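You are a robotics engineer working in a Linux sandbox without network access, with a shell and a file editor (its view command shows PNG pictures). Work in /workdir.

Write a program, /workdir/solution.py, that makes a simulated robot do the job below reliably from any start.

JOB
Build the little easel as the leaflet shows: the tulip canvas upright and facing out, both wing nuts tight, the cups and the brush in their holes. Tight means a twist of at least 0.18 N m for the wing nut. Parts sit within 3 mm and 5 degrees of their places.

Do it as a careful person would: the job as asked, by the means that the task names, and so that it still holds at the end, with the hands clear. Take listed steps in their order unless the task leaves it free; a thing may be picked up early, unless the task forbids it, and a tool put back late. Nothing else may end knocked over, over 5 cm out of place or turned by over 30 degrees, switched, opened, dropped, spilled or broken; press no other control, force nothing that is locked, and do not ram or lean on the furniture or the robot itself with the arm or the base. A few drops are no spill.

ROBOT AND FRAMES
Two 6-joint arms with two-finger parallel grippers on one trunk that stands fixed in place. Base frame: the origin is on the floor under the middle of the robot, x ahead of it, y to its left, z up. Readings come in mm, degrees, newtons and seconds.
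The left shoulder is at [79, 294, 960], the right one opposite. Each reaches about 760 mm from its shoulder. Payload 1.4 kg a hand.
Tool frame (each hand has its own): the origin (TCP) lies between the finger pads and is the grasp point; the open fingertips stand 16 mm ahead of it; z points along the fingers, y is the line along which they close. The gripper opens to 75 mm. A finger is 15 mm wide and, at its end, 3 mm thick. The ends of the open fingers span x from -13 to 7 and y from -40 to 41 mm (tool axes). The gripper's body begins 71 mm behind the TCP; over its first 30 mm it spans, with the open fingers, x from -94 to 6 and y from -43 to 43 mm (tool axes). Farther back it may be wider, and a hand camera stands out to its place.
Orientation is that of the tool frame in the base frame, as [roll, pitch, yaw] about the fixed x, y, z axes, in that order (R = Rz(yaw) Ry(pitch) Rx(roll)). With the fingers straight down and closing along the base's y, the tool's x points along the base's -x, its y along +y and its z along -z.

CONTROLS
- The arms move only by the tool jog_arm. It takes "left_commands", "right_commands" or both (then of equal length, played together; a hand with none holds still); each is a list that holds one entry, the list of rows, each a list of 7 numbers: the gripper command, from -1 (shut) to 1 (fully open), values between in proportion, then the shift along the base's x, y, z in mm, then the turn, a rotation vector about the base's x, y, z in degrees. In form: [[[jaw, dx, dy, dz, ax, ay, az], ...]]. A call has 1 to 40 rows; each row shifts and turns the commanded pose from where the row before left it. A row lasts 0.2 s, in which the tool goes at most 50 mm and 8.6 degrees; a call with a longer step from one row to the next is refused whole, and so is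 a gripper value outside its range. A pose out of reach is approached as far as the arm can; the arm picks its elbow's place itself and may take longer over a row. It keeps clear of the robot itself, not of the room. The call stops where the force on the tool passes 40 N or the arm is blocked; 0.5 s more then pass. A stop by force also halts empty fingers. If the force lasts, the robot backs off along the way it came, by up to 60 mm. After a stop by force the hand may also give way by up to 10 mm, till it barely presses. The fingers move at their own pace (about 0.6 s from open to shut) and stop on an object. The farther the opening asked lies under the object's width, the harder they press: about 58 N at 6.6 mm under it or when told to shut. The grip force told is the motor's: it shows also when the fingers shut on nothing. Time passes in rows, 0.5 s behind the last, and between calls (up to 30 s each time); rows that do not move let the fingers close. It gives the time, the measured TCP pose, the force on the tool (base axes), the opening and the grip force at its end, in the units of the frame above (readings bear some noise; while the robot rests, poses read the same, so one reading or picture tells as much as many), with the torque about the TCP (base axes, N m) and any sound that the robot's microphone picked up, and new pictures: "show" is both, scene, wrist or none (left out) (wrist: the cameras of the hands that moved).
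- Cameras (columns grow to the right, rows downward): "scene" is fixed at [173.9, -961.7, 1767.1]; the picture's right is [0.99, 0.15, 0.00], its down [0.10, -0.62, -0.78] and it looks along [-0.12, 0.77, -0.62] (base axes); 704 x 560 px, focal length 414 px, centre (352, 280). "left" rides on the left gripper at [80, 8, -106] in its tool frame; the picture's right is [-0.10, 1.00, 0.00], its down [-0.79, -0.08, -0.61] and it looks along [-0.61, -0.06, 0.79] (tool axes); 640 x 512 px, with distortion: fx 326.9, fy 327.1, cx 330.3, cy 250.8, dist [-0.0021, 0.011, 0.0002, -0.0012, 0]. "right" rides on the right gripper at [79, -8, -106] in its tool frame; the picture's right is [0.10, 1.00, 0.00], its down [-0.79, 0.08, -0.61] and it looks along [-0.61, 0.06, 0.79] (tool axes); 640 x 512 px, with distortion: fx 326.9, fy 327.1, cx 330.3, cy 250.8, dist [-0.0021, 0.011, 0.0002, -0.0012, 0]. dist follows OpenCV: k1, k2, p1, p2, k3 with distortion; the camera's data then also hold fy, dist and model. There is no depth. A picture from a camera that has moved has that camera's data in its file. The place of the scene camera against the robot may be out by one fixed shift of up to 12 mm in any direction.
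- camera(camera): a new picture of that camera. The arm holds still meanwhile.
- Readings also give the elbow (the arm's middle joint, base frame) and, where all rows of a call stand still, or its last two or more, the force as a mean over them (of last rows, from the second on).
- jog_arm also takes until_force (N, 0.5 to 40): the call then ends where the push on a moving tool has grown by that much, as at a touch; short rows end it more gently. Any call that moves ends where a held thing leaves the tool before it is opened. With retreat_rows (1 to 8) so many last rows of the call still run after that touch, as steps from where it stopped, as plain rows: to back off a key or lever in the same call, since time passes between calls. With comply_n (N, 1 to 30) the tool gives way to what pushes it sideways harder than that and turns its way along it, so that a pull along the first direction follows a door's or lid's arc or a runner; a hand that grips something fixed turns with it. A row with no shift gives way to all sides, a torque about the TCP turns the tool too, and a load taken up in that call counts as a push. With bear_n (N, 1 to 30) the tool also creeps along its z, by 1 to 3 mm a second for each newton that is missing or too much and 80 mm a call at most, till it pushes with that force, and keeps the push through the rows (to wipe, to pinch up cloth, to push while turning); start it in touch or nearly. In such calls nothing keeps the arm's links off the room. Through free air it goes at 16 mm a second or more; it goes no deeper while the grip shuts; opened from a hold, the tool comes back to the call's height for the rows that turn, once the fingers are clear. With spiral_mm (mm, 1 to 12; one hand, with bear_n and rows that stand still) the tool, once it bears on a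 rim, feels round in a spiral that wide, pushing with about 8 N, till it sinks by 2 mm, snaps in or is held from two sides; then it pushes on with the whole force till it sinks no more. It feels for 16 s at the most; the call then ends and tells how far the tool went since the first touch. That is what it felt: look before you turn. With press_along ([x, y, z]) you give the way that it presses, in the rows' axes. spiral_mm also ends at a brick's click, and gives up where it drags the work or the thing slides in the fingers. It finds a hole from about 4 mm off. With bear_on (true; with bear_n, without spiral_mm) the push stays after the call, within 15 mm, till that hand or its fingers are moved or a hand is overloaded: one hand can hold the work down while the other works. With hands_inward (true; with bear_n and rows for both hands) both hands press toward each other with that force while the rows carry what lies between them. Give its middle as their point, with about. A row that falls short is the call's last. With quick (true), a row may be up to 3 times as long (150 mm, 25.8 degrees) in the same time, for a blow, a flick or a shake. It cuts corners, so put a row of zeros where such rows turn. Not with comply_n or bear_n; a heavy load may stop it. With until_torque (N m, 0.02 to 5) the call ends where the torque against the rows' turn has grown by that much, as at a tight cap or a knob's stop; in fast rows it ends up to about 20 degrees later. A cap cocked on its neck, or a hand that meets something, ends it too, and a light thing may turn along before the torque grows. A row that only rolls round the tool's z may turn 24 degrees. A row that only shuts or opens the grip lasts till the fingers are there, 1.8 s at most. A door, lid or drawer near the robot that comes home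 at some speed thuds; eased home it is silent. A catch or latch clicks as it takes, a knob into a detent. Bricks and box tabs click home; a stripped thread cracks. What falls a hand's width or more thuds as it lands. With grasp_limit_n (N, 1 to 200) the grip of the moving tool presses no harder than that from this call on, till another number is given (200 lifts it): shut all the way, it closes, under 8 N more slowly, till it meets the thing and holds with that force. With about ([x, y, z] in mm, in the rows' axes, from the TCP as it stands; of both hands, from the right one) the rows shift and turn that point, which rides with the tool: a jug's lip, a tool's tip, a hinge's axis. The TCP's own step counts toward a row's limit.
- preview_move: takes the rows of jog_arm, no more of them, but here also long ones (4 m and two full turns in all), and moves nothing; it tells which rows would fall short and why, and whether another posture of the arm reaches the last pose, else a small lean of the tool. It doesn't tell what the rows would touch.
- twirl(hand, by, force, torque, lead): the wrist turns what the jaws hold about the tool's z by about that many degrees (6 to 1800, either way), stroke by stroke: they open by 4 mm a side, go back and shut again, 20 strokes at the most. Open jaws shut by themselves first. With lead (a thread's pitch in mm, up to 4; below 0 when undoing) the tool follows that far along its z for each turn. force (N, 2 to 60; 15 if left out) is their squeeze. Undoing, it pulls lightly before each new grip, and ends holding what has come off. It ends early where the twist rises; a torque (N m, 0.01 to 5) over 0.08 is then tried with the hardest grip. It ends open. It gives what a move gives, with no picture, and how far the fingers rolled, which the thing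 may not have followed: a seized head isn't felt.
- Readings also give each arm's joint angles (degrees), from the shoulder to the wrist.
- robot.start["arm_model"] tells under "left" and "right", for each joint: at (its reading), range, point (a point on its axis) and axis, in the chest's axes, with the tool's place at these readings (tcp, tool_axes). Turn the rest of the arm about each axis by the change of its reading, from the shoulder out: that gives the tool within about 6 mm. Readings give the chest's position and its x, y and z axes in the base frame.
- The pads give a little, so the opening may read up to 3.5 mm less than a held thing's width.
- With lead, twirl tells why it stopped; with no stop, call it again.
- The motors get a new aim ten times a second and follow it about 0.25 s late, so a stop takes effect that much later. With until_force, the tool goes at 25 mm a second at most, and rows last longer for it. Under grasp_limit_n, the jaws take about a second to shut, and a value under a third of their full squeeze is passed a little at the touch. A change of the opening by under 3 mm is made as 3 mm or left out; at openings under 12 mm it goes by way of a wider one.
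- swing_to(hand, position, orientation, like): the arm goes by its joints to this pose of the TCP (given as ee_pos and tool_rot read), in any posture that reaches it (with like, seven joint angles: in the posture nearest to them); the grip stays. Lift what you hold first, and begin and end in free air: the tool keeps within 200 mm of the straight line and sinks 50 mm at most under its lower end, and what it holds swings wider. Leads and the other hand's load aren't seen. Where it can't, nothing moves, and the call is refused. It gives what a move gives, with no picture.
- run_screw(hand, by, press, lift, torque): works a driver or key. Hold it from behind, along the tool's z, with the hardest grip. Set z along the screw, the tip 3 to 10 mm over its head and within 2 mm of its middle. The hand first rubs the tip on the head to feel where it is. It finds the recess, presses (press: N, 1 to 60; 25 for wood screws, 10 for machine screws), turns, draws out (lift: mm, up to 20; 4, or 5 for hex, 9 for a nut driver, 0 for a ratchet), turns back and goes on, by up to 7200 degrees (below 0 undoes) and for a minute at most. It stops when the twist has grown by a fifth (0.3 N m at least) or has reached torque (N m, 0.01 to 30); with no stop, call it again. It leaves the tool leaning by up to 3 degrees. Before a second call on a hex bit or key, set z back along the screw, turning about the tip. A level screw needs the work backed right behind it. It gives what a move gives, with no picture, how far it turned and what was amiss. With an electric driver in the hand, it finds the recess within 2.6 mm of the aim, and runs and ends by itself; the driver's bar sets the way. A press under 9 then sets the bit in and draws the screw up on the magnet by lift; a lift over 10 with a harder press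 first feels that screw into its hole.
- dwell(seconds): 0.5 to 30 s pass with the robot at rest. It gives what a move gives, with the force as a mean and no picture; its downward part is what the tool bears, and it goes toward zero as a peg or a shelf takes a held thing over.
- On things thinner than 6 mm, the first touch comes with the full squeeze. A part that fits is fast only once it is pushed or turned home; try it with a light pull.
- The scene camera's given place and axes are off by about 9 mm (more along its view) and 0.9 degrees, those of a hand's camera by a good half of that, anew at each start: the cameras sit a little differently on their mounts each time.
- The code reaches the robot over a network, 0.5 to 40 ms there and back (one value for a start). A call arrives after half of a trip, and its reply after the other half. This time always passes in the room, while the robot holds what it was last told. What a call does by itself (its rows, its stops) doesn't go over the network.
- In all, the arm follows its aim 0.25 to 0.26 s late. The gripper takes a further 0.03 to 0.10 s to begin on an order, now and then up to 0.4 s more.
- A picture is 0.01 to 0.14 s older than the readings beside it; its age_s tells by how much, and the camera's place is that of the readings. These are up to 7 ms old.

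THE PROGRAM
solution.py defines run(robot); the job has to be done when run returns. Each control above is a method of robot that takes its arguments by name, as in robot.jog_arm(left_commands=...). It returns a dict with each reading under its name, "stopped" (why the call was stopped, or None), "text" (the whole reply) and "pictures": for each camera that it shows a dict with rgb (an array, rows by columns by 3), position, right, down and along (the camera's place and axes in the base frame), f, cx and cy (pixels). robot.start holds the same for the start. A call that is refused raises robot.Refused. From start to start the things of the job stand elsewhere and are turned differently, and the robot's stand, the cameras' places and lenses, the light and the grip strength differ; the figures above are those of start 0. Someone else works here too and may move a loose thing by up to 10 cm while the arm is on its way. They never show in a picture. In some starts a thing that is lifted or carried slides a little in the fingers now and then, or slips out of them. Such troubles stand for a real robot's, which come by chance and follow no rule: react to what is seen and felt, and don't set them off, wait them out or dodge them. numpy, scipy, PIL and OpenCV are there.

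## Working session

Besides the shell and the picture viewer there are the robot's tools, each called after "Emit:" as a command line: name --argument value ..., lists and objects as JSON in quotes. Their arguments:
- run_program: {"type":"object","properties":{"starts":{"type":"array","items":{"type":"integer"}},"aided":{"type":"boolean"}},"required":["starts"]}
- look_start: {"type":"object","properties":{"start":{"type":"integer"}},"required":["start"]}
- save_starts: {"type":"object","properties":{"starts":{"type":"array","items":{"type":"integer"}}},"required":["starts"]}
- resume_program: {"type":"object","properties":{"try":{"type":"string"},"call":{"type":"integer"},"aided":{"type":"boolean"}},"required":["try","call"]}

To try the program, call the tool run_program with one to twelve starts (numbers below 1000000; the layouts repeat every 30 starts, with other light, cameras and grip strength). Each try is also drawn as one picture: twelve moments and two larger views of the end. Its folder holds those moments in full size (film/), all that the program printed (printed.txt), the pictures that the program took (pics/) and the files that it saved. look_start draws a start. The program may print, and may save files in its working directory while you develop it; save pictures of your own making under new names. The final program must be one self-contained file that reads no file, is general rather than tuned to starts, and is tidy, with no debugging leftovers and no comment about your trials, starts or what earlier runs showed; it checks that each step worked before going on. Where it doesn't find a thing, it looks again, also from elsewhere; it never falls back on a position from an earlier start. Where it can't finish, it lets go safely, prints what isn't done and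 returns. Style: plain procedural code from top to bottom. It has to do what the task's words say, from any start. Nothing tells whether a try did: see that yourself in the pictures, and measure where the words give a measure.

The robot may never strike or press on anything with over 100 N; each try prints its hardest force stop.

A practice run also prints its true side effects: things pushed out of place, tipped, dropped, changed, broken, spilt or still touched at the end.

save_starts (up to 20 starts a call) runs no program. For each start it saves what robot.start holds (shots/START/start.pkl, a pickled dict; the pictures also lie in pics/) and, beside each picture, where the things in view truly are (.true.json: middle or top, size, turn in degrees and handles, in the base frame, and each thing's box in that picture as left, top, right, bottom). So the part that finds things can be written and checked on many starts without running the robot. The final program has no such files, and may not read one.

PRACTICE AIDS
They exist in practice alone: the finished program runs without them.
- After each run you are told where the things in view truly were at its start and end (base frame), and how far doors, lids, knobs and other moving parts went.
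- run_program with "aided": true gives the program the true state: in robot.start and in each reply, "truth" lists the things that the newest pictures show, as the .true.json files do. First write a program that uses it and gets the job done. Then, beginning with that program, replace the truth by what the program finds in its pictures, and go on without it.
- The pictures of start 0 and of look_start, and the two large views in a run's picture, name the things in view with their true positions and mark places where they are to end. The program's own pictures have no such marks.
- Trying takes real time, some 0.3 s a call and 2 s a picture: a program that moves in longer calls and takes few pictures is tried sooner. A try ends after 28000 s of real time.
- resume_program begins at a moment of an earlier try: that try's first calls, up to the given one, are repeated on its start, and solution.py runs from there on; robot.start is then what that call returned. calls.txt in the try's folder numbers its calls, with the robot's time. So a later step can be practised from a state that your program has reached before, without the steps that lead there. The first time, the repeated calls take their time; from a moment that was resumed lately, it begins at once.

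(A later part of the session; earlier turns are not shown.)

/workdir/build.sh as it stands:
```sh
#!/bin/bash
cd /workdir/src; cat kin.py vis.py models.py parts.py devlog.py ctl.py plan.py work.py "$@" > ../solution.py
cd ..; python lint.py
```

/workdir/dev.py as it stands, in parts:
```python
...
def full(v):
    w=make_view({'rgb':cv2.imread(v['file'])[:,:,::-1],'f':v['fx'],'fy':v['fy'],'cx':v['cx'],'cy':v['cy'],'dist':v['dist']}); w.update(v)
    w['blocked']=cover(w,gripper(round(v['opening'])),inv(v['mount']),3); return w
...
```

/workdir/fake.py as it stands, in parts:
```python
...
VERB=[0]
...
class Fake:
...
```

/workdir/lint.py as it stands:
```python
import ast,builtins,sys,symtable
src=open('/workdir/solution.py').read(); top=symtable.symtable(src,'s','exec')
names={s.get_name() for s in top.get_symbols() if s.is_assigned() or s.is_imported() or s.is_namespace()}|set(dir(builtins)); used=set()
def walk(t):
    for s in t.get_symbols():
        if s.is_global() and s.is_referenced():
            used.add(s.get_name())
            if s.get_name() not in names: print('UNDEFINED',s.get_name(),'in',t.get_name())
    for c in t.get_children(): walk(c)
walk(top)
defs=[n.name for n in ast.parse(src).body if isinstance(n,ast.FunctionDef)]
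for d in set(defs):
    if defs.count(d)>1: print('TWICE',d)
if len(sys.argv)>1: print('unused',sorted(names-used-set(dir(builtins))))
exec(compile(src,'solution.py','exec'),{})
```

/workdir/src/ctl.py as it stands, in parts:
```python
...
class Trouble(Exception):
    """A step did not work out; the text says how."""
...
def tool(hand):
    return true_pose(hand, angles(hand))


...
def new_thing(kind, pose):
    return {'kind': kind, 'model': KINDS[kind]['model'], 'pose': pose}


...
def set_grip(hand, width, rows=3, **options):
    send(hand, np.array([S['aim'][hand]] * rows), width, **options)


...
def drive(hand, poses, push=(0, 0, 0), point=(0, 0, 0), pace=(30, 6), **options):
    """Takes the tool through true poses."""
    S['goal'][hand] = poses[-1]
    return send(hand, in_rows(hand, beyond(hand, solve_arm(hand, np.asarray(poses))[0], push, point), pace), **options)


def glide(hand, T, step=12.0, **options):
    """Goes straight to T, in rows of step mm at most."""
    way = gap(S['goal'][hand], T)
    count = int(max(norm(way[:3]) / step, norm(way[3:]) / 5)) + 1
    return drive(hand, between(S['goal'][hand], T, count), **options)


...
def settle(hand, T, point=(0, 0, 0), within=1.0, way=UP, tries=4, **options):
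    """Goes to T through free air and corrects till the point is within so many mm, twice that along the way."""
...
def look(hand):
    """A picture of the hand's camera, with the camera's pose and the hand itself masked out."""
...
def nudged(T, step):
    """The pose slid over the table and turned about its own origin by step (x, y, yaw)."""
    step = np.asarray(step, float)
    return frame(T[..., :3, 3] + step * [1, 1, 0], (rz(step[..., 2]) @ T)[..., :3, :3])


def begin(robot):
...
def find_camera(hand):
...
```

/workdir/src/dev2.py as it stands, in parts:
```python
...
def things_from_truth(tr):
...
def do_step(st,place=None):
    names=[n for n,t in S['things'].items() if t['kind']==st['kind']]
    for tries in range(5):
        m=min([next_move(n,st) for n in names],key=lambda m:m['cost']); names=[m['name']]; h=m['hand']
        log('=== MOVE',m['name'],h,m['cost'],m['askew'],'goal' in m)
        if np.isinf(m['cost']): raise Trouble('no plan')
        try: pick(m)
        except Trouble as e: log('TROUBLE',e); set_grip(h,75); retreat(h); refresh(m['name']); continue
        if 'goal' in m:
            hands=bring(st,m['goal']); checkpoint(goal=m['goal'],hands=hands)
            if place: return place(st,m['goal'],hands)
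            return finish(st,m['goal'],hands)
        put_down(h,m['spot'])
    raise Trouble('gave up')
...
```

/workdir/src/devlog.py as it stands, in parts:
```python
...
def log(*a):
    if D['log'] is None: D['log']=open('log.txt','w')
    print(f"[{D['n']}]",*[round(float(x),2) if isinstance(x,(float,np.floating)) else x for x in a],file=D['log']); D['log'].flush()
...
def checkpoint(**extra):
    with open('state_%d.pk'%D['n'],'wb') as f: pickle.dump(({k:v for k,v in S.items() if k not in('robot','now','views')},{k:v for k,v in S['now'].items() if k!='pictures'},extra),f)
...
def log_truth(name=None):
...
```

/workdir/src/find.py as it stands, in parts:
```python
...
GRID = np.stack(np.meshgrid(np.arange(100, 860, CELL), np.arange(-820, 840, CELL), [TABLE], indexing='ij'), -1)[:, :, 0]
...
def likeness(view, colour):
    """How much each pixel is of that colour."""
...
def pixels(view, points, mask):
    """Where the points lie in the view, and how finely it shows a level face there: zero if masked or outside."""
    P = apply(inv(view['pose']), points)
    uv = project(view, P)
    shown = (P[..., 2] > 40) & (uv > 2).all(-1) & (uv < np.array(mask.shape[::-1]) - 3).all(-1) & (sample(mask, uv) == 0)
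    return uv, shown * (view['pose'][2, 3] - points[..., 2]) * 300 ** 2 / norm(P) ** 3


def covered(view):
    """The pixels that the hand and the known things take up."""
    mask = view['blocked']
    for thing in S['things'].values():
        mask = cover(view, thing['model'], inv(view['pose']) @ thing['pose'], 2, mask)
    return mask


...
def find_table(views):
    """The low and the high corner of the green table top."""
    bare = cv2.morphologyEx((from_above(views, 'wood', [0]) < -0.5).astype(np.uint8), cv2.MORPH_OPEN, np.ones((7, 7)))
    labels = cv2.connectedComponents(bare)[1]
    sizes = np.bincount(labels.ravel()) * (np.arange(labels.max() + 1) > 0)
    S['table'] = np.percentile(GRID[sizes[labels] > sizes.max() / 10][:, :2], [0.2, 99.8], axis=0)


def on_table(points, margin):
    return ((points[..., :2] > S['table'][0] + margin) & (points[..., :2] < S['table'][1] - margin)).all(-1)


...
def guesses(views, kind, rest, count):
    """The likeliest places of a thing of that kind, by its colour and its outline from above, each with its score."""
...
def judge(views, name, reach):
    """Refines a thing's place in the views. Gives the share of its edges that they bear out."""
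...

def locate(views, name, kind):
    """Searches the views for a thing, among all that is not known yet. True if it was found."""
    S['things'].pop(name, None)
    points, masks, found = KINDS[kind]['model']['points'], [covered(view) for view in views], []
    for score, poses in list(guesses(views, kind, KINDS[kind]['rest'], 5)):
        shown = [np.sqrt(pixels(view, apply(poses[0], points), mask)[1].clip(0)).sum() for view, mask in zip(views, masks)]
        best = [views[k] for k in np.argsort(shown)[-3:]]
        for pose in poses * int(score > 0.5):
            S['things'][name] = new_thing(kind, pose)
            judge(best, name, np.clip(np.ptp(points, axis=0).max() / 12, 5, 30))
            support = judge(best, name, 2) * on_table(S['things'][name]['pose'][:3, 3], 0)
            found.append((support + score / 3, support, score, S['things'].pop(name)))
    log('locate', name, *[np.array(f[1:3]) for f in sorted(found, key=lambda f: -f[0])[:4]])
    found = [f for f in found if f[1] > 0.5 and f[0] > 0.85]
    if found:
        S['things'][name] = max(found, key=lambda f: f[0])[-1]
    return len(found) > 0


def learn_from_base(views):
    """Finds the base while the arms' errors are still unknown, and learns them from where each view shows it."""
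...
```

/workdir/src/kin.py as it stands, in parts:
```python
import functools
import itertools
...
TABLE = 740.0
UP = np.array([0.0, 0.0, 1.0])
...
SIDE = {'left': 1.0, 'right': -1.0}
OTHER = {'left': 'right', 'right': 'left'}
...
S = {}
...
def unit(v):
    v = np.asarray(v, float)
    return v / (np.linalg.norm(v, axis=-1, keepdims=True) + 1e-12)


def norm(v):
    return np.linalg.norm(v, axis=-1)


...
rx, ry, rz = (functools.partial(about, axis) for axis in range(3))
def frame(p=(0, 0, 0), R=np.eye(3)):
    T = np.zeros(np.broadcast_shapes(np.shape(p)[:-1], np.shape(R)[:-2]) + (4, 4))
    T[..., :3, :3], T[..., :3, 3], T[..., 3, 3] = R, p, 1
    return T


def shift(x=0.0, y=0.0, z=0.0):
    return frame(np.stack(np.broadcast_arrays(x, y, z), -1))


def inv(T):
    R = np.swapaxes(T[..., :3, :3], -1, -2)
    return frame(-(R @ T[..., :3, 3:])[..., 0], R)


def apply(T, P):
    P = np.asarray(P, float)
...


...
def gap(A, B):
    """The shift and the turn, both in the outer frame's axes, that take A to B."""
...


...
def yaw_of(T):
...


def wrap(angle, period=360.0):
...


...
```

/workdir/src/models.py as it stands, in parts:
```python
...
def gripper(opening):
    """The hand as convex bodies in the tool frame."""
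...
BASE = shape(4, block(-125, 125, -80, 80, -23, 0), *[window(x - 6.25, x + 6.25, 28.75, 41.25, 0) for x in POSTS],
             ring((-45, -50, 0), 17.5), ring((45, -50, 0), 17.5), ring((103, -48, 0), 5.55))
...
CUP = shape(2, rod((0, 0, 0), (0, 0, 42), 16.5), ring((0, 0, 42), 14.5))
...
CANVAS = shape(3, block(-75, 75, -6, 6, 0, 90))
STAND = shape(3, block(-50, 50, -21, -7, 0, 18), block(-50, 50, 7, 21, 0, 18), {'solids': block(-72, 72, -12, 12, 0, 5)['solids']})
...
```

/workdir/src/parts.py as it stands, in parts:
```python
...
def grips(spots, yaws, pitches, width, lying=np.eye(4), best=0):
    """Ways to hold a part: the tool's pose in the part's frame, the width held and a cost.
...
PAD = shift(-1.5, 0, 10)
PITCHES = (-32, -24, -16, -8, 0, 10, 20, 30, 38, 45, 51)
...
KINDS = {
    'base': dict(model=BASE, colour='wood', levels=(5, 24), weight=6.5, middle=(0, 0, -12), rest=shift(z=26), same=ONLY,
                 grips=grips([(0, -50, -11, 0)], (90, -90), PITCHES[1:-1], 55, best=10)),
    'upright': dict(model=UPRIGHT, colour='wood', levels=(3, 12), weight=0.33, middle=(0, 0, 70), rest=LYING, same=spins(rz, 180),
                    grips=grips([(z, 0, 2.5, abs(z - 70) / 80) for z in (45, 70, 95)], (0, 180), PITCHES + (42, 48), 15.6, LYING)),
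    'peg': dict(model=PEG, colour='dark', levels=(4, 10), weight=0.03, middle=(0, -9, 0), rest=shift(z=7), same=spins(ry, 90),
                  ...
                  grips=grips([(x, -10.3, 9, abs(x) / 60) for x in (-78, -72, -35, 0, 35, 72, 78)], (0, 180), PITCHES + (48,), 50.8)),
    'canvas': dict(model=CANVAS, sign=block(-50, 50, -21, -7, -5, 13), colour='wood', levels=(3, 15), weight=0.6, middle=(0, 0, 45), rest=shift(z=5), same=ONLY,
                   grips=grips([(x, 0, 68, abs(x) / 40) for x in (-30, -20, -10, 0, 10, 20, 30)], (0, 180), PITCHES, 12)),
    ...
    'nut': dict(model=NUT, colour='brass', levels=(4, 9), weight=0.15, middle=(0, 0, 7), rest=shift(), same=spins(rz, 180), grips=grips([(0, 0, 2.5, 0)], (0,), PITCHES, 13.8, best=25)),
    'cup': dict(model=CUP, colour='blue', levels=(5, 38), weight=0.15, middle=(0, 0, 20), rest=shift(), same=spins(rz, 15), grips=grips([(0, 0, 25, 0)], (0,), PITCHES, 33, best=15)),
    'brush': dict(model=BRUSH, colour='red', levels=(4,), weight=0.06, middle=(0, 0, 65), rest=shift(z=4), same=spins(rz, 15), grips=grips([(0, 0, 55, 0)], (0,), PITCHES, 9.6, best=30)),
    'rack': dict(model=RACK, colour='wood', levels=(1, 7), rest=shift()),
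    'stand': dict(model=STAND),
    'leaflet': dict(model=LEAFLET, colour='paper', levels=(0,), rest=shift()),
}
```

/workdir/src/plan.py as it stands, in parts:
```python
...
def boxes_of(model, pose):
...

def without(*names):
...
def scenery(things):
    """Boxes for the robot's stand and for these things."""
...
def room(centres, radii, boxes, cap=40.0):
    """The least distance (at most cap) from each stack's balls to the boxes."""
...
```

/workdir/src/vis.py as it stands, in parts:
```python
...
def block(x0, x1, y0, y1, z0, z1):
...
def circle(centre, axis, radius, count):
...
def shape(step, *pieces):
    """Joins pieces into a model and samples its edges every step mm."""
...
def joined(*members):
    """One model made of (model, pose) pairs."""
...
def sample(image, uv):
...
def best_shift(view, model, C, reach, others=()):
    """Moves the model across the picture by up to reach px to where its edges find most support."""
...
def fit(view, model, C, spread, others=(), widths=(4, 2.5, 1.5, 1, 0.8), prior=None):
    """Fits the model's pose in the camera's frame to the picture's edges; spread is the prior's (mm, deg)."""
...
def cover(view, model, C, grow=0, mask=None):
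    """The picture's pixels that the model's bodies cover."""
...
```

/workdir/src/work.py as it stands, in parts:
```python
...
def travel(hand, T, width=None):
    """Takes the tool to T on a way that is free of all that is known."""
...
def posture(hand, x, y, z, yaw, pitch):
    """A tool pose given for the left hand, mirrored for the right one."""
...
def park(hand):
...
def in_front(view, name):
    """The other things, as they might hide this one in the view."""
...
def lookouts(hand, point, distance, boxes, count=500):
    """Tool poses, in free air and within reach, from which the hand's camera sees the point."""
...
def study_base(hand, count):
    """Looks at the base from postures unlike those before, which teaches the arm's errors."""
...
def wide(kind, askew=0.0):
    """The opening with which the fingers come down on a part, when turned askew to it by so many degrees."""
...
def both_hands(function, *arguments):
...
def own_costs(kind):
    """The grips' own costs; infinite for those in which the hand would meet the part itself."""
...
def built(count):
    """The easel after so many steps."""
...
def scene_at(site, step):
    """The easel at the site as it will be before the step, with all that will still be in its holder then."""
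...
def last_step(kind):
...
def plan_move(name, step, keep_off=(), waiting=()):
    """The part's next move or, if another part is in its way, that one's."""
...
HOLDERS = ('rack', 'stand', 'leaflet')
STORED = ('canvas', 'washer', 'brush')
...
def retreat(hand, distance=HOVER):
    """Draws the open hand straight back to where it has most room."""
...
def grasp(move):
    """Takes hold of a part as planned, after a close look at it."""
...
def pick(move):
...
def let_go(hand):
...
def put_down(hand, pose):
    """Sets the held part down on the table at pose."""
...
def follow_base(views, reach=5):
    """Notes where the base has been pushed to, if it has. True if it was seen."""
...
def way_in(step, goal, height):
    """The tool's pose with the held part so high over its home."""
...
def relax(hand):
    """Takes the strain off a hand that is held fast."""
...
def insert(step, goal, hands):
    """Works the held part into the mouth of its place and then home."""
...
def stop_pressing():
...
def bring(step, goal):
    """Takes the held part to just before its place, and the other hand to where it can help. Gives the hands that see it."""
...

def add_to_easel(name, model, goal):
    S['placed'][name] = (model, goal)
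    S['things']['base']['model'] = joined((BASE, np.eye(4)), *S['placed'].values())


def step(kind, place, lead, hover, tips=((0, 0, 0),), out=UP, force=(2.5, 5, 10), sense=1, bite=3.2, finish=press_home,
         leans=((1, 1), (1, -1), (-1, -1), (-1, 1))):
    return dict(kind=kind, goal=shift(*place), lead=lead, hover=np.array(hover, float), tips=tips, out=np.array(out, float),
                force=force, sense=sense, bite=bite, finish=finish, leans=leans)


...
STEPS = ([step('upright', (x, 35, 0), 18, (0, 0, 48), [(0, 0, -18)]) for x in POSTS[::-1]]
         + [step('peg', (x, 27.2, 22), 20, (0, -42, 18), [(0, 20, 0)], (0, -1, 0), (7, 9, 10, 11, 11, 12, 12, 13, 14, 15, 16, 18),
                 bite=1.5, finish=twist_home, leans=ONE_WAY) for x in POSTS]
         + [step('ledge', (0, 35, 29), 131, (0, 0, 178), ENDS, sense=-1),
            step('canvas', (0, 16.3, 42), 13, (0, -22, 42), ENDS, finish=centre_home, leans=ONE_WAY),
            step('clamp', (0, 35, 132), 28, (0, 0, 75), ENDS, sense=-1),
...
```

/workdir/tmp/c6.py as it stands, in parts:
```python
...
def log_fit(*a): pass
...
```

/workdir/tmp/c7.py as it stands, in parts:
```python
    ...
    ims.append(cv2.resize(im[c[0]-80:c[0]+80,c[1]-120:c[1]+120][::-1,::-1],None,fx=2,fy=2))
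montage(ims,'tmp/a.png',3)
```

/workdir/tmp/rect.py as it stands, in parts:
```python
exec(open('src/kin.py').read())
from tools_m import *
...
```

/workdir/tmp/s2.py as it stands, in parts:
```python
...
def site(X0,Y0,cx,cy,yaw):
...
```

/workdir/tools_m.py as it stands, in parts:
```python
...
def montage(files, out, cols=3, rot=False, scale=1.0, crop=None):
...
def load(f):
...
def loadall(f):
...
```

```bash
cd /workdir && python - <<'EOF'
s=open('src/parts.py').read()
s=s.replace("sign=block(-50, 50, -21, -7, -5, 13), colour='wood', levels=(3, 15),","colour='paper', levels=(40, 75, 88),").replace("middle=(0, 0, 45), rest=shift(z=5)","middle=(0, 0, 45), rest=shift()")
s=s.replace("    'stand': dict(model=STAND),\n","    'stand': dict(model=joined((STAND, np.eye(4)), (CANVAS, shift(z=5))), sign=block(-50, 50, -21, -7, 0, 18), colour='wood',\n                  levels=(3, 15), rest=shift()),\n")
s=s.replace("middle=(0, 0, 65), rest=shift(z=4)","middle=(0, 0, 65), rest=shift(z=4.8) @ ry(90)")
s=s.replace("weight=6.5, middle=(0, 0, -12)","weight=1.5, middle=(0, -50, -5)").replace("grips([(0, -50, -11, 0)], (90, -90), PITCHES[1:-1], 55, best=10)","grips([(0, -50, -10, 0)], (90, -90), PITCHES[1:], 58.5, best=15)")
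s=s.replace("'cup': dict(model=CUP, colour='blue', levels=(5, 38), weight=0.15,","'cup': dict(model=CUP, colour='blue', levels=(5, 38), weight=0.15, force=12,")
open('src/parts.py','w').write(s)
s=open('src/find.py').read()
s=s.replace('''def locate(views, name, kind):
    """Searches the views for a thing, among all that is not known yet. True if it was found."""
    S['things'].pop(name, None)
    points, masks, found = KINDS[kind]['model']['points'], [covered(view) for view in views], []
    for score, poses in list(guesses(views, kind, KINDS[kind]['rest'], 5)):
''','''def locate(views, name, hints=()):
    """Searches the views for a thing, among all that is not known yet. True if it was found."""
    kind, masks, found = name.split()[0], [covered(view) for view in views], []
    points = KINDS[kind]['model']['points']
    for score, poses in [(0.6, [pose]) for pose in hints] + list(guesses(views, kind, KINDS[kind]['rest'], 5)):
''')
s=s.replace("""            S['things'][name] = new_thing(kind, pose)
            judge(best""","""            S['things'][name] = easel(pose) if kind == 'base' else new_thing(kind, pose)
            judge(best""")
s+='''

def easel(pose):
    return dict(new_thing('base', pose), model=joined((BASE, np.eye(4)), *S['placed'].values()))


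SPOTS = GRID[40::8, ::8].reshape(-1, 3) + 8 * UP


def look_round(wanted):
    """Takes a view of as much as it can of the spots of the table that are wanted."""
    chance, options = np.random.default_rng(int(wanted.sum() * 1000)), []
    for hand in SIDE:
        for point, distance in zip(chance.choice(SPOTS, 6, p=wanted / wanted.sum()), (220, 220, 280, 280, 340, 400)):
            for T in lookouts(hand, point, distance, scenery(S['things']))[:5]:
                view = dict(S['blank'][hand], pose=T @ S['mount'][hand])
                options.append((wanted @ np.minimum(pixels(view, SPOTS, covered(view))[1], 1.2), hand, T))
    for gain, hand, T in sorted(options, key=lambda option: -option[0])[:5]:
        with contextlib.suppress(Trouble):
            park(OTHER[hand])
            travel(hand, T, 75)
            return [look(hand)]
    return []


def hunt(name, views=()):
    """Looks for a thing till it is found: in these views, then round where it was, then wherever else it could lie."""
    hints = [S['things'].pop(name)['pose']] if name in S['things'] else []
    views, wanted = list(views), on_table(SPOTS, 15) * np.clip(8 - SPOTS[:, 0] / 100, 1e-3, 1)
    for pose in hints:
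        wanted *= 0.01 + np.exp(-(norm(SPOTS - pose[:3, 3]) / 90) ** 2)
    fresh = views
    for attempt in range(12):
        if fresh and locate(views, name, hints):
            S['doubts'].discard(name)
            return views
        for view in fresh:
            wanted *= np.exp(-2.5 * pixels(view, SPOTS, covered(view))[1].clip(0, 1))
        fresh = look_round(wanted)
        views = views + fresh
    raise Trouble('the ' + name + ' was not found')


def turn_tulips_front(views):
    """Gives the canvas the pose, of the two that its outline allows, that has the red of the tulips on its front."""
    thing, red = S['things']['canvas'], {-1: [0.0], 1: [0.0]}
    for view in views:
        side = int(np.sign(apply(inv(thing['pose']), view['pose'][:3, 3])[1]))
        face = np.stack(np.meshgrid(np.arange(-60, 60, 2), [6 * side], np.arange(35, 80, 2)), -1).reshape(-1, 3)
        uv, weight = pixels(view, apply(thing['pose'], face), view['blocked'])
        red[side] += [sample(likeness(view, 'red'), uv[weight > 0]).mean() - 0.02] if (weight > 0).mean() > 0.7 else []
    log('tulips', red)
    if sum(red[1]) > sum(red[-1]):
        thing['pose'] = thing['pose'] @ rz(180)


SURVEY = [(400, 370, 1020, 5, 25), (300, 330, 1000, 0, 0), (300, 200, 990, -90, 0),
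          (330, 110, 1000, -80, 22), (400, 110, 1020, -15, 25), (310, 100, 990, -20, 0)]
SOUGHT = ['leaflet', 'ledge', 'rack', 'clamp', 'upright 1', 'upright 2', 'crossbar', 'stand',
          'cup 1', 'cup 2', 'peg 1', 'peg 2', 'nut 1', 'nut 2']


def add_contents(name, views):
    """Adds the parts that a holder holds."""
    things = S['things']
    if name == 'stand':
        things['stand']['model'] = STAND
        things['canvas'] = new_thing('canvas', things['stand']['pose'] @ shift(z=5))
        turn_tulips_front(views)
    if name == 'rack':
        for part, seat in (('brush', (0, 0, 4)), ('washer 1', (0, -55, 16)), ('washer 2', (0, -100, 16))):
            things[part] = new_thing(part.split()[0], things['rack']['pose'] @ shift(*seat))


def survey():
    """Learns the arms' errors and finds all that is on the table."""
    views = []
    park('right')
    for hand in SIDE:
        park(hand)
        find_camera(hand)
        for place in SURVEY:
            travel(hand, posture(hand, *place))
            views.append(look(hand))
        park(hand)
    find_table(views)
    learn_from_base(views)
    find_table(views)
    for name in SOUGHT:
        if locate(views, name):
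            add_contents(name, views)
    for name in SOUGHT:
        if name not in S['things']:
            views = hunt(name, views)
            add_contents(name, views)
    log('things', {name: np.round([*thing['pose'][:2, 3], yaw_of(thing['pose'])]).tolist() for name, thing in S['things'].items()}, S['table'])
'''
open('src/find.py','w').write(s)
s=open('src/kin.py').read()
s=s.replace("import functools","import contextlib\nimport functools",1)
open('src/kin.py','w').write(s)
EOF
cat > src/job.py <<'EOF'


# ---------------------------------------------------------------- sliding the base to where all steps are within reach

RIM = np.array([(x, y, -18) for x in np.linspace(-120, 120, 25) for y in np.linspace(-75, 75, 16) if abs(x) == 120 or abs(y) == 75])


def base_room(poses, thing):
    """How near the base comes to the thing in each of the poses."""
    return room(apply(poses, RIM), np.full(len(RIM), 5.0), boxes_of(thing['model'], thing['pose']))


def room_to_stay(poses, stay):
    """How near the base comes, in each of the poses, to the things that stay where they are; -1 off the table."""
    free = np.min([base_room(poses, S['things'][name]) for name in stay], 0)
    return np.where(on_table(apply(poses, RIM * [0.85, 0.8, 1]), 0).all(1), free, -1)


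def site_cost(site):
    """How awkward the steps are with the base at that site."""
    total = 0
    for step in STEPS:
        things, kind = scene_at(site, step), step['kind']
        cost = both_hands(place_costs, step, things)[0]
        if kind in STORED:
            poses = np.array([thing['pose'] for thing in S['things'].values() if thing['kind'] == kind])
            cost = np.minimum((both_hands(pick_costs, kind, poses, scenery(things))[0] + cost[:, None]).min((0, 2)).max(), cost.min() + 15)
        total += cost.min()
        if np.isinf(total):
            break
    return total


def choose_site(stay):
    """The pose for the base that best weighs easy steps against a long slide."""
    W = S['things']['base']['pose']
    x, y, yaw = np.array(list(itertools.product(range(385, 440, 15), range(-220, 221, 20), range(-110, -69, 10)))).T
    sites = np.concatenate([[W], shift(x, y, W[2, 3]) @ rz(yaw)])
    cost = norm(gap(W, sites)[:, :2]) / 60 + np.abs(gap(W, sites)[:, 5]) / 40 + 3 * (np.arange(len(sites)) > 0)
    cost += ((sites[:, 0, 3] - 410) / 25) ** 2 + (sites[:, 1, 3] / 150) ** 2 + (wrap(yaw_of(sites) + 90) / 20) ** 2
    cost[1:] += np.where(room_to_stay(sites[1:], stay) > 9, 0, np.inf)
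    cost += 3 * np.sum([base_room(sites, thing) < 8 for thing in without('base', *stay).values()], 0)
    tried = {}
    while np.isfinite(cost.min()) and np.isfinite(list(tried.values())).sum() < 8 and len(tried) < 40:
        k = cost.argmin()
        tried[k], cost[k] = cost[k] + site_cost(sites[k]), np.inf
        cost += 1.5 * (norm(gap(sites[k], sites)) < 25)
    log('sites', *['%s %.0f: %.1f' % (sites[k][:2, 3].round(), yaw_of(sites[k]), tried[k]) for k in tried])
    if np.isinf(min(tried.values(), default=np.inf)):
        raise Trouble('there is no room to build the easel')
    return sites[min(tried, key=tried.get)]


def slides(start, site, count=600):
    """Ways to slide the base to the site, each turning it mostly at one place, and their lengths."""
    chance, way = np.random.default_rng(0), gap(start, site)
    paths, lengths = [], []
    for k in range(count):
        turn = way[5] - 360 * np.sign(way[5]) * (abs(way[5]) > 120 and k % 2)
        via = way[:2] * chance.uniform() + chance.normal(0, 60, 2) * chance.uniform() * (k > 1)
        first, second = np.sort(chance.uniform(-0.7, 1.7, 2).clip(0, 1))
        keys = np.array([(0, 0, 0), (*via, turn * first), (*via, turn * second), (*way[:2], turn)])
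        gone = np.concatenate([[0], np.cumsum(norm(np.diff(keys, axis=0) * [1, 1, 2]) + 1e-6)])
        paths.append(nudged(start, np.column_stack([np.interp(np.linspace(0, gone[-1], 31), gone, key) for key in keys.T])))
        lengths.append(gone[-1])
    return np.array(paths), np.array(lengths)


def holds(path, things):
    """The moves, each with one grip, that take the base along the path; None if a stretch is out of reach."""
    cost, T = both_hands(pick_costs, 'base', path, scenery(things))
    cost, moves, first = cost + [grip['cost'] for grip in KINDS['base']['grips']], [], 0
    while first < len(path) - 1:
        worst = np.maximum.accumulate(cost[:, first:], 1)
        gain = np.arange(worst.shape[1])[:, None] * 6.0 / len(path) - worst - 50 * (np.arange(worst.shape[1]) == 0)[:, None]
        gain[:, -1] += 2
        side, count, grip = np.unravel_index(gain.argmax(), gain.shape)
        if count == 0:
            return None
        moves.append(dict(name='base', hand=list(SIDE)[side], grip=KINDS['base']['grips'][grip], T=T[side, first, grip], askew=0.0,
                          path=path[first:first + count + 1], cost=2 + worst[side, count, grip]))
        first += count
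    return moves


def plan_slide(stay):
    """The path for the base, the parts that lie in its way, and the first move along it."""
    W = S['things']['base']['pose']
    paths, lengths = slides(W, S['site'])
    poses, loose = paths.reshape(-1, 4, 4), list(without('base', *stay))
    free = room_to_stay(poses, stay).reshape(len(paths), -1)
    free = (free - np.minimum(free[:, :1] - 7, 0) * np.linspace(1, 0, free.shape[1])).min(1)
    near = np.array([base_room(poses, S['things'][name]).reshape(len(paths), -1) for name in loose])
    hit = (near < np.minimum(near[:, :, :1] - 2, 10)).any(2).T
    cost = np.where(free > 4, lengths / 100 + 20 / np.maximum(free, 1) + 3 * hit.sum(1), np.inf)
    plans = []
    for k in np.argsort(cost)[:40]:
        if np.isinf(cost[k]) or len(plans) > 3:
            break
        blockers = [name for name, touched in zip(loose, hit[k]) if touched]
        moves = holds(paths[k], without('base', *blockers))
        plans += [(cost[k] + sum(move['cost'] for move in moves), paths[k], blockers, moves)] if moves else []
    if not plans:
        raise Trouble('the base cannot be slid to a place within reach')
    cost, path, blockers, moves = min(plans, key=lambda plan: plan[0])
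    log('slide plan', cost, path[[0, 15, -1], :2, 3].ravel(), blockers, [(move['hand'], len(move['path']), round(move['cost'], 1)) for move in moves])
    return path, blockers, moves[0]


def slide(move):
    """Grips the wall between the cup holes and slides the base along the move's path."""
    hand = move['hand']
    grasp(move)
    held = S['held']
    poses = move['path'] @ inv(held['pose'])
    poses = frame(np.linspace(1, 0, len(poses))[:, None] * gap(poses[0], tool(hand))[:3]) @ poses
    drive(hand, poses[1:], 3.5 * unit(np.diff(poses[:, :3, 3], axis=0)), PAD[:3, 3], (12, 4))
    settle(hand, poses[-1], PAD[:3, 3], 3)
    relax(hand)
    pose = tool(hand) @ held['pose']
    log('slid', gap(move['path'][-1], pose))
    S['held'], S['things']['base'] = None, easel(shift(*pose[:2, 3], move['path'][0, 2, 3]) @ rz(yaw_of(pose)))
    set_grip(hand, wide('base'))
    retreat(hand)
    if not follow_base([look(hand)], 20):
        S['doubts'].add('base')


def carry_out(move):
    """Makes a planned move of a part from one place on the table to another."""
    log('=== MOVE', move['name'], move['hand'], move['cost'], move['askew'], 'spot' in move and move['spot'][:2, 3])
    if np.isinf(move['cost']):
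        raise Trouble('the ' + move['name'] + ' is out of reach')
    pick(move)
    put_down(move['hand'], move['spot'])


def at_site():
    way = gap(S['things']['base']['pose'], S['site'])
    return norm(way[:2]) < 9 and abs(way[5]) < 4


def place_base():
    """Clears the way for the base and slides it on towards its site. True once it is there."""
    stay = [name for name, thing in S['things'].items() if thing['kind'] in HOLDERS + STORED]
    if 'site' not in S:
        S['site'] = choose_site(stay)
    while not at_site():
        path, blockers, first = plan_slide(stay)
        if not blockers:
            slide(first)
            return False
        swept = [box for pose in path[::2] for box in boxes_of(BASE, pose)]
        swept += [(T, low - 8, high + 8) for T, low, high in swept]
        for name in blockers:
            move = plan_move(name, None, swept)
            if np.isfinite(move['cost']):
                carry_out(move)
                return False
        stay += blockers
    return True


def tidy_up():
    """Moves one part that would be out of reach once the easel has grown. True if there is none."""
    for name, thing in without('base').items():
        kind = thing['kind']
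        if kind not in HOLDERS + STORED:
            then = scene_at(S['site'], last_step(kind))
            now, later = (both_hands(pick_costs, kind, thing['pose'][None], scenery(dict(then, base=base)))[0] + own_costs(kind)
                          for base in (S['things']['base'], then['base']))
            behind = norm(apply(inv(S['site']) @ thing['pose'], thing['model']['points'])[:, :2] - [0, 150]).min() < 200
            if later.min() > now.min() + 2 or np.isinf(later.min()) and behind:
                move = plan_move(name, None)
                if np.isfinite(move['cost']):
                    carry_out(move)
                    return False
    return True


def learn_site():
    """Looks at the base from several sides, so that the arms are best known where they will work."""
    S['marks'].append(S['things']['base']['pose'])
    for hand in SIDE:
        park(OTHER[hand])
        study_base(hand, 3)
    S['site'] = S['things']['base']['pose']
    return True


# ---------------------------------------------------------------- the job

def see_placed(name, hands):
    """Checks that the part sits in its place, now that it has been let go."""
    model, goal = S['placed'][name]
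    for hand in hands:
        view = look(hand)
        follow_base([view])
        W = inv(view['pose']) @ S['things']['base']['pose']
        others = in_front(view, 'base') + [(other, W @ at) for key, (other, at) in dict(S['placed'], base=(BASE, np.eye(4))).items() if key != name]
        result = fit(view, model, best_shift(view, model, W @ goal, 4, others), [3, 3, 3, 2, 2, 2], others)
        log_fit(view, 'placed ' + name, model, result, others, gap(goal, inv(W) @ result['C']))
        log('placed', name, hand, result['count'], result['support'], gap(goal, inv(W) @ result['C']))
    log_truth(name)


def build(step):
    """Makes the next move for this step. True once its part is in place."""
    S['site'] = S['things']['base']['pose']
    names = [name for name, thing in S['things'].items() if thing['kind'] == step['kind']]
    move = min((plan_move(name, step) for name in names), key=lambda move: move['cost'])
    if 'goal' not in move or np.isinf(move['cost']):
        carry_out(move)
        return False
    log('=== FIT', move['name'], move['hand'], move['cost'])
    pick(move)
    S['failed'].append(move)
    hands = bring(step, move['goal'])
    checkpoint(goal=move['goal'], hands=hands)
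    S['held']['step'] = step
    insert(step, move['goal'], hands)
    S['failed'].clear()
    relax(hands[0])
    held = let_go(hands[0])
    S['placed'][held['name']] = (held['model'], move['goal'])
    S['things']['base'] = easel(S['things']['base']['pose'])
    retreat(hands[0])
    stop_pressing()
    see_placed(held['name'], hands)
    return True


def free_hands():
    """Puts down what a hand still holds and draws both hands back from the work."""
    held = S['held']
    if held and 'step' in held:
        hand, step = held['hand'], held.pop('step')
        S['goal'][hand], W = tool(hand), S['things']['base']['pose']
        height = (apply(inv(W) @ tool(hand), held['pose'][:3, 3]) - step['goal'][:3, 3]) @ step['out']
        glide(hand, frame(W[:3, :3] @ step['out'] * max(step['lead'] + 12 - height, 0)) @ tool(hand), 4)
    stop_pressing()
    if held and held['kind'] == 'base':
        S['things']['base'] = easel(tool(held['hand']) @ let_go(held['hand'])['pose'])
        S['doubts'].add('base')
    elif held:
        park(OTHER[held['hand']])
        put_down(held['hand'], held['source'])
    for hand in SIDE:
        if tool(hand)[2, 3] < TABLE + 230:
            S['lag'][hand] = np.zeros(6)
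            retreat(hand, 30)


def attempt(task, *arguments):
    """Works at a task till it is done, and sorts out whatever goes wrong on the way."""
    troubles = []
    for _ in range(40):
        try:
            if troubles and S['upset']:
                free_hands()
            S['upset'] = False
            for name in sorted(S['doubts']):
                hunt(name)
            checkpoint()
            if task(*arguments):
                return
        except Trouble as trouble:
            log('TROUBLE', trouble)
            troubles.append(trouble)
            S['upset'] = True
            if len(troubles) > 9:
                break
    raise troubles[-1] if troubles else Trouble('the parts keep getting in each other\'s way')


def run(robot):
    begin(robot)
    try:
        survey()
        for task in (place_base, learn_site, tidy_up):
            attempt(task)
        for step in STEPS:
            attempt(build, step)
        print('The easel is built.')
    except Trouble as trouble:
        print('Stopped because', trouble, '- still to be fitted:', ', '.join(step['kind'] for step in STEPS[len(S['placed']):]))
        with contextlib.suppress(Trouble):
            free_hands()
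    for hand in SIDE:
        with contextlib.suppress(Trouble):
            park(hand)
EOF
python - <<'EOF'
s=open('/workdir/src/work.py').read()
a=s.index("def add_to_easel"); b=s.index("def step(")
s=s[:a]+s[b:]
open('/workdir/src/work.py','w').write(s)
EOF
./build.sh find.py job.py; python lint.py x
```

```text
unused ['WING', 'commanded', 'drop_home', 'low', 'os', 'prism', 'restore_at', 'run', 's', 'screw_home', 'truth', 'twist_home']
```

```bash
cd /workdir && cat > sim.py <<'EOF'
# offline planning test: python sim.py 0,1,2 [v]
exec(open('/workdir/fake.py').read())
LEAF={5:(567,258,-81),8:(708,-18,-90),17:(613,-284,-91),18:(744,-77,-87),20:(692,-51,-92),22:(742,-157,-88),24:(657,-169,-92),26:(740,-137,-94),27:(584,81,-91),28:(572,208,-90),2:(610,182,-91),10:(603,94,-86),23:(568,32,-92)}
def layout(k):
    T={}
    for f in glob.glob(f'/workdir/shots/{k}/pics/*.true.json'):
        for t in json.load(open(f))['things']: T[(t['name'],tuple(t['centre']))]=t
    for d in glob.glob('runs/012_start*'):
        if int(d.split('start')[1])%30==k:
            T={}
            for v in loadall(d+'/views.pk'):
                for t in v['truth']: T[(t['name'],tuple(t['centre']))]=t
    now={'time':0}
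    for h in SIDE:
        P=posture(h,250,480,1000,30,10); now.update({h+'_ee_pos':P[:3,3],h+'_tool_rot':Rotation.from_matrix(P[:3,:3]).as_euler('xyz',degrees=True),h+'_opening':75,h+'_gripper_force':0})
    begin(Fake(now)); th=things_from_truth(T.values()); b=th['brush']['pose']; near,lo,hi=S['table']; S['table']=np.array([[max(near,150),lo],[858,hi]])
    L=LEAF.get(k,(b[0,3]+115,b[1,3]+200,-90)); th['leaflet']=new_thing('leaflet',shift(L[0],L[1],740)@rz(L[2])); S['things']=th
    if os.path.exists(f'layouts/{k}.pk'): S['things'],S['table']=pickle.load(open(f'layouts/{k}.pk','rb'))
    v=pickle.load(open('tmp/cal_35.pk','rb'))[2][-1]
    for h in SIDE: S['blank'][h]=dict({k:v[k] for k in ('fx','fy','cx','cy','dist')},hand=h); S['blank'][h]['blocked']=np.zeros((512,640),np.uint8); S['blank'][h]['blocked']=cover(S['blank'][h],gripper(75),inv(S['mount'][h]),3)
def follow_base(*a): return True
def see_placed(*a): pass
def study_base(*a): pass
def hunt(name): S['doubts'].discard(name)
def insert(step,goal,hands): settle(hands[0],way_in(step,goal,step['lead'])); glide(hands[0],way_in(step,goal,3*(step['kind']=='washer')))
def watch(*a): return []
OUT=[]
def log(*a):
    if VERB[0] and a[0] not in('  settle','gripped'): print(round(time.time()-t0),*[round(float(x),2) if isinstance(x,(float,np.floating)) else x for x in a],flush=True)
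    if a[0]=='=== MOVE': OUT.append('mv(%s %s %.0f%s)'%(a[1],a[2][0],a[3],' a%d'%a[4] if a[4] else ''))
    if a[0]=='=== FIT': OUT.append('%s%s%.0f'%(a[1][:3],a[2][0].upper(),a[3]))
    if a[0]=='TROUBLE': OUT.append('[%s]'%a[1])
    if a[0]=='slid': OUT.append('slide')
if __name__=='__main__':
  VERB[0]=len(sys.argv)>2
  for k in map(int,sys.argv[1].split(',')):
    layout(k); t0=time.time(); OUT.clear()
    try:
        for task in (place_base,learn_site,tidy_up): attempt(task); OUT.append('|')
        for st in STEPS:
            if any(t['kind']==st['kind'] for t in S['things'].values()): attempt(build,st)
            else: S['placed']['x%d'%len(S['placed'])]=(KINDS[st['kind']]['model'],st['goal']); OUT.append('-')
    except Trouble as e: OUT.append('FAILED %s'%e)
    print(k,'site' in S and (S['site'][:2,3].round(),round(float(yaw_of(S['site'])))),' '.join(OUT),'%.0fs'%(time.time()-t0),flush=True)
EOF
export OMP_NUM_THREADS=1 OPENBLAS_NUM_THREADS=1; (timeout 560 python sim.py 3 v > tmp/o1.txt 2>&1 & timeout 560 python sim.py 22 v > tmp/o2.txt 2>&1; wait; cut -c1-260 tmp/o1.txt; cut -c1-260 tmp/o2.txt)
```

```text
10 sites [443. -30.] -92: 29.0 [415. -20.] -100: 29.3 [430. -40.] -90: 31.9 [415. -20.] -110: 32.9 [415. -60.] -90: 32.3 [400. -40.] -90: 31.5 [430.   0.] -90: 33.6 [430. -40.] -100: 34.5
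23 === MOVE crossbar right 11.57 16 [ 296.51 -516.7 ]
35 === MOVE peg 2 left 9.38 0.0 [509.31 476.79]
49 === FIT upright 1 left 1.4
49 === FIT upright 2 left 1.86
50 === FIT peg 2 left 2.52
54 hold 6.3 [ 66.73 -19.44  -0.  ] [ 0.07  0.28 -0.96]
54 === FIT peg 1 left 2.85
60 hold 5.19 [83.93 61.18 -0.  ] [-0.11  0.42 -0.9 ]
64 === MOVE ledge right 7.83 0.0 [ 458.01 -506.56]
64 === FIT ledge right 3.51
64 === FIT canvas left 2.32
73 === MOVE clamp left inf 0.0 False
73 TROUBLE the clamp is out of reach
82 === MOVE clamp left inf 0.0 False
82 TROUBLE the clamp is out of reach
91 === MOVE clamp left inf 0.0 False
91 TROUBLE the clamp is out of reach
99 === MOVE clamp left inf 0.0 False
99 TROUBLE the clamp is out of reach
108 === MOVE clamp left inf 0.0 False
108 TROUBLE the clamp is out of reach
117 === MOVE clamp left inf 0.0 False
117 TROUBLE the clamp is out of reach
126 === MOVE clamp left inf 0.0 False
126 TROUBLE the clamp is out of reach
135 === MOVE clamp left inf 0.0 False
135 TROUBLE the clamp is out of reach
144 === MOVE clamp left inf 0.0 False
144 TROUBLE the clamp is out of reach
152 === MOVE clamp left inf 0.0 False
152 TROUBLE the clamp is out of reach
3 (array([443., -30.]), -92) | | mv(crossbar r 12 a16) mv(peg 2 l 9) | uprL1 uprL2 pegL3 pegL3 mv(ledge r 8) ledR4 canL2 mv(clamp l inf) [the clamp is out of reach] mv(clamp l inf) [the clamp is out of reach] mv(clamp l inf) [the clamp is out of reach] mv(clam
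8 sites [430.  20.] -70: 56.0 [400. -20.] -110: 53.6 [ 430. -180.] -100: 56.6 [ 415. -200.] -100: 56.9 [415.   0.] -110: 57.1 [430.  60.] -80: 59.8 [430. -20.] -110: 57.7 [415. 220.] -90: 88.4
14 slide plan 22.87 [605.   -15.   495.07 -23.75 400.   -20.  ] ['upright 1', 'peg 1', 'cup 1', 'nut 1'] [('right', 26, np.float64(3.7)), ('left', 6, np.float64(2.4))]
15 === MOVE upright 1 left 5.82 0.0 [341.82 491.46]
20 slide plan 19.87 [605.   -15.   495.07 -23.75 400.   -20.  ] ['peg 1', 'cup 1', 'nut 1'] [('right', 26, np.float64(3.7)), ('left', 6, np.float64(2.4))]
20 === MOVE peg 1 left 7.65 0.0 [449.48 508.18]
24 slide plan 16.87 [605.   -15.   495.07 -23.75 400.   -20.  ] ['cup 1', 'nut 1'] [('right', 26, np.float64(3.7)), ('left', 6, np.float64(2.4))]
30 === MOVE cup 1 right 4.91 0.0 [ 450.61 -547.9 ]
34 slide plan 13.87 [605.   -15.   495.07 -23.75 400.   -20.  ] ['nut 1'] [('right', 26, np.float64(3.7)), ('left', 6, np.float64(2.4))]
34 === MOVE nut 1 right 6.48 0.0 [ 513.41 -353.19]
38 slide plan 10.87 [605.   -15.   495.07 -23.75 400.   -20.  ] [] [('right', 26, np.float64(3.7)), ('left', 6, np.float64(2.4))]
38 slid [ 0.55  4.24  8.17  1.44  0.19 -0.31]
43 slide plan 3.55 [432.25 -17.01 415.81 -13.37 400.   -20.  ] [] [('left', 31, np.float64(2.4))]
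43 slid [ 5.3  -5.16  8.08 -1.12 -1.19  0.04]
43 === FIT upright 1 left 1.46
43 === FIT upright 2 left 1.53
43 === FIT peg 2 right 2.82
49 TROUBLE there is no room to hold the base down
Traceback (most recent call last):
  File "/workdir/sim.py", line 41, in <module>
    if any(t['kind']==st['kind'] for t in S['things'].values()): attempt(build,st)
                                                                 ~~~~~~~^^^^^^^^^^
  File "src/job.py", line 265, in attempt
    if task(*arguments):
       ~~~~^^^^^^^^^^^^
  File "src/job.py", line 211, in build
    move = min((plan_move(name, step) for name in names), key=lambda move: move['cost'])
  File "src/job.py", line 211, in <genexpr>
    move = min((plan_move(name, step) for name in names), key=lambda move: move['cost'])
                ~~~~~~~~~^^^^^^^^^^^^
  File "src/work.py", line 232, in plan_move
    move, things = next_move(name, step, without(name), keep_off), S['things']
                   ~~~~~~~~~^^^^^^^^^^^^^^^^^^^^^^^^^^^^^^^^^^^^^
  File "src/work.py", line 208, in next_move
    take, T = both_hands(pick_costs, kind, pose, boxes)
              ~~~~~~~~~~^^^^^^^^^^^^^^^^^^^^^^^^^^^^^^^
  File "src/work.py", line 124, in both_hands
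    return [np.array(part) for part in zip(*[function(hand, *arguments) for hand in SIDE])]
                                             ~~~~~~~~^^^^^^^^^^^^^^^^^^
  File "src/work.py", line 138, in pick_costs
    cost += 3 * (failed['hand'] == hand) * np.exp(-norm(T - failed['T'])[..., :3].sum(-1) / 30 - 3 * norm(T - failed['T'])[..., :3, :3].sum(-1))
                                                  ~~~~~~~~~~~~~~~~~~~~~~~~~~~~~~~~~~~~~~~~~~~~~^~~~~~~~~~~~~~~~~~~~~~~~~~~~~~~~~~~~~~~~~~~~~~~~
ValueError: operands could not be broadcast together with shapes (1,4,24) (1,4,3) 
```

```bash
cd /workdir && python - <<'EOF'
s=open('src/work.py').read()
s=s.replace("""        cost += 3 * (failed['hand'] == hand) * np.exp(-norm(T - failed['T'])[..., :3].sum(-1) / 30 - 3 * norm(T - failed['T'])[..., :3, :3].sum(-1))
""","""        cost += 3 * (failed['hand'] == hand) * np.exp(-norm((T - failed['T']) * [3, 3, 3, 0.02]).sum(-1))
""")
open('src/work.py','w').write(s)
s=open('sim.py').read()
s=s.replace("if __name__","""def plot(extra=()):
    im=np.full((400,700,3),255,np.uint8)
    def px(P): return np.int32(np.c_[350-P[:,1]/2,440-P[:,0]/2])
    for n,t in list(S['things'].items())+list(extra):
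        for b in t['model']['solids'][:(1 if n=='leaflet' else 99)]: cv2.polylines(im,[cv2.convexHull(px(apply(t['pose'],b['corners'])))],True,(0,0,0) if n else (0,0,255),1)
        if n=='base':
            for c,a,r in BASE['rings']: cv2.circle(im,tuple(px(apply(t['pose'],[c]))[0].tolist()),int(r/2),(255,0,0),1)
        cv2.putText(im,n,tuple(px(t['pose'][None,:3,3])[0].tolist()),0,.35,(0,120,0))
    cv2.rectangle(im,(350-218,440-82),(350+218,400),(128,128,128),-1)
    for x in range(200,801,100): cv2.putText(im,str(x),(0,440-x//2),0,.3,(0,0,0))
    for y in range(-600,601,100): cv2.putText(im,str(y),(340-y//2,10),0,.3,(0,0,0))
    return im
if __name__""")
s=s.replace("    except Trouble as e: OUT","    except Trouble as e: pickle.dump({k:v for k,v in S.items()},open(f'tmp/fail{k}.pk','wb')); OUT")
s=s.replace("    if a[0]=='TROUBLE': OUT.append('[%s]'%a[1])","    if a[0]=='TROUBLE':\n        OUT.append('[%s]'%a[1])\n        if sum(o[0]=='[' for o in OUT)>2: raise a[1]")
open('sim.py','w').write(s)
EOF
cat > tmp/s3.py <<'EOF'
exec(open('sim.py').read().split("if __name__")[0])
ims=[]
for k in map(int,sys.argv[1].split(',')): layout(k); im=plot(); cv2.putText(im,str(k),(30,40),0,1,(0,0,255)); ims.append(im)
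montage(ims,'tmp/a.png',2)
EOF
python tmp/s3.py 3,22,20,26; python tmp/s2.py 615,-50 "((400,430),(-60,0),(-90,))"
```

```text
Traceback (most recent call last):
  File "/workdir/tmp/s2.py", line 23, in <module>
    r=site(X0,Y0,cx,cy,yaw)
  File "/workdir/tmp/s2.py", line 10, in site
    if room(apply(W,b[:,:3])[None],b[:,3]*.5,scenery())[0]<6: return None
                                             ~~~~~~~^^
TypeError: scenery() missing 1 required positional argument: 'things'
```

View /workdir/tmp/a.png

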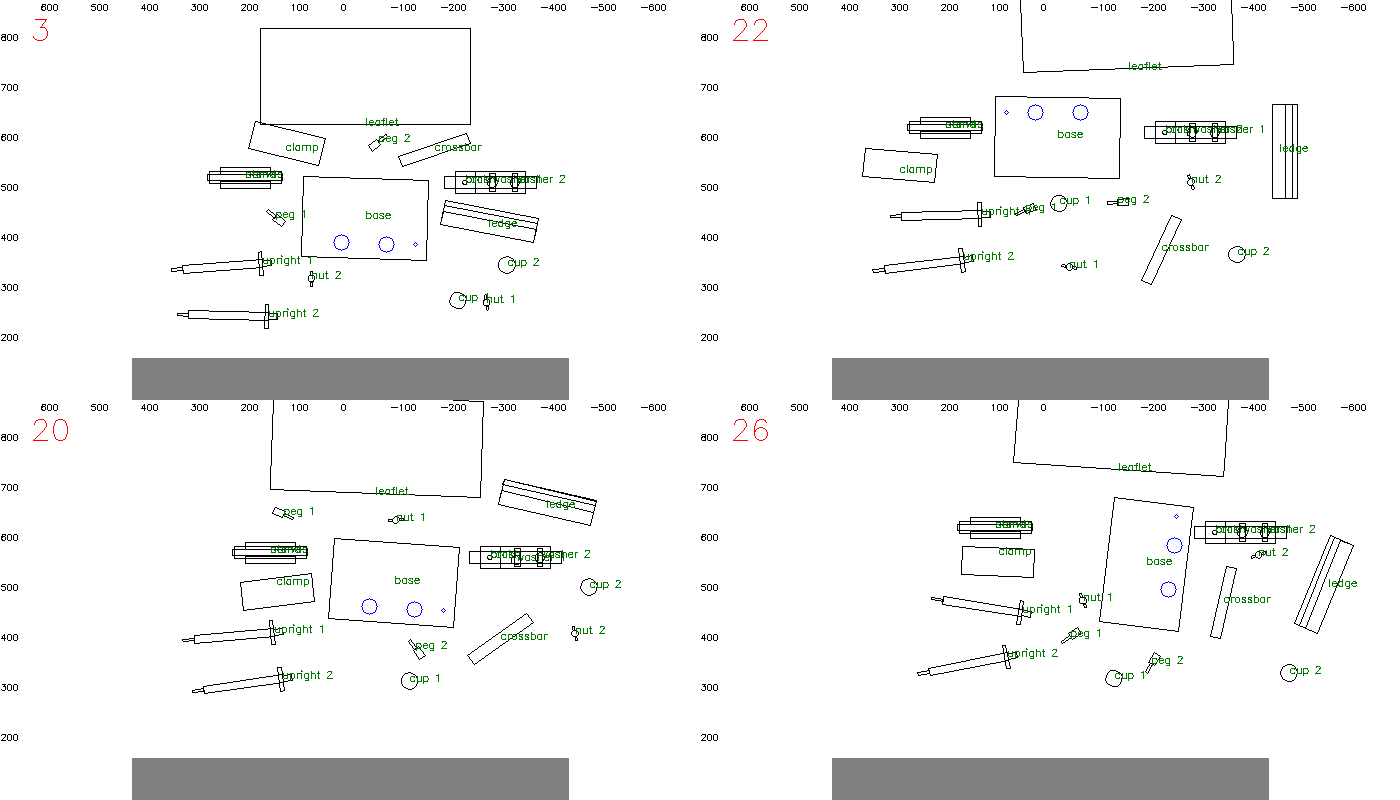

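```bash
cd /workdir && cat > tmp/s4.py <<'EOF'
exec(open('sim.py').read().split("if __name__")[0])
def best(n,things):
    t=S['things'][n]; kind=t['kind']; b=scenery(things)
    for a in (0,8,-8,16,-16,25,-25,35,-35,45,-45):
        c=(both_hands(pick_costs,kind,t['pose'][None],b,a)[0]+own_costs(kind)).min()
        if c<7: return a,c
        if kind in STORED: break
    return None,c
for k in eval(sys.argv[1]):
    layout(k); out=[]
    for n,t in S['things'].items():
        if t['kind'] in HOLDERS+('base',): continue
        a,c=best(n,without(n))
        if a==0: continue
        p=t['pose'][:2,3]; s='%s(%d,%d,%d):%s'%(n,*p,wrap(yaw_of(t['pose']@inv(KINDS[t['kind']]['rest'])),180),a)
        if a is None:
            s+='/fixed only %s'%best(n,{m:o for m,o in without(n).items() if o['kind'] in HOLDERS+STORED})[0]+'/free %s'%best(n,{})[0]
        out.append(s)
    print(k,'; '.join(out),flush=True)
EOF
export OMP_NUM_THREADS=1 OPENBLAS_NUM_THREADS=1; (python tmp/s4.py "range(15)" > tmp/o1.txt 2>&1 & python tmp/s4.py "range(15,30)" > tmp/o2.txt 2>&1; wait; cat tmp/o1.txt tmp/o2.txt)
```

```text
0 canvas(575,260,-90):None/fixed only None/free None; peg 2(615,-47,-20):-16; nut 2(633,-249,-74):-35
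1 ledge(631,-210,89):-16; peg 2(574,20,9):-16
2 clamp(480,397,83):8
3 clamp(578,129,76):None/fixed only -8/free -8; crossbar(580,-169,-71):8
4 canvas(575,260,-90):None/fixed only None/free None; peg 2(638,47,33):8; nut 1(641,-127,-53):35
5 upright 2(178,337,-89):None/fixed only None/free None
6 
7 
8 canvas(575,260,-90):None/fixed only None/free None; crossbar(708,-353,79):-45
9 canvas(575,260,-90):None/fixed only None/free None; nut 2(625,11,60):None/fixed only 0/free 0
10 
11 upright 2(208,257,-84):16
12 peg 1(604,104,-9):16
13 canvas(575,260,-90):None/fixed only None/free None; peg 2(630,0,-17):-16; nut 1(630,77,89):45
14 peg 1(605,93,52):8
15 
16 
17 upright 2(188,-30,-88):None/fixed only None/free None; peg 1(239,-266,65):8
18 canvas(625,210,-90):None/fixed only None/free None
19 
20 ledge(665,-392,77):None/fixed only None/free None; peg 1(650,132,-23):45; nut 1(640,-92,-83):-25
21 
22 canvas(625,210,-90):None/fixed only None/free None
23 
24 
25 canvas(575,210,-90):None/fixed only None/free None; crossbar(615,-430,84):16; nut 1(625,-120,60):16
26 canvas(625,110,-90):None/fixed only None/free None
27 
28 upright 2(185,298,89):None/fixed only None/free None; peg 2(190,57,6):None/fixed only None/free None
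29 canvas(575,360,-90):None/fixed only None/free None; clamp(699,354,-86):None/fixed only None/free None
```

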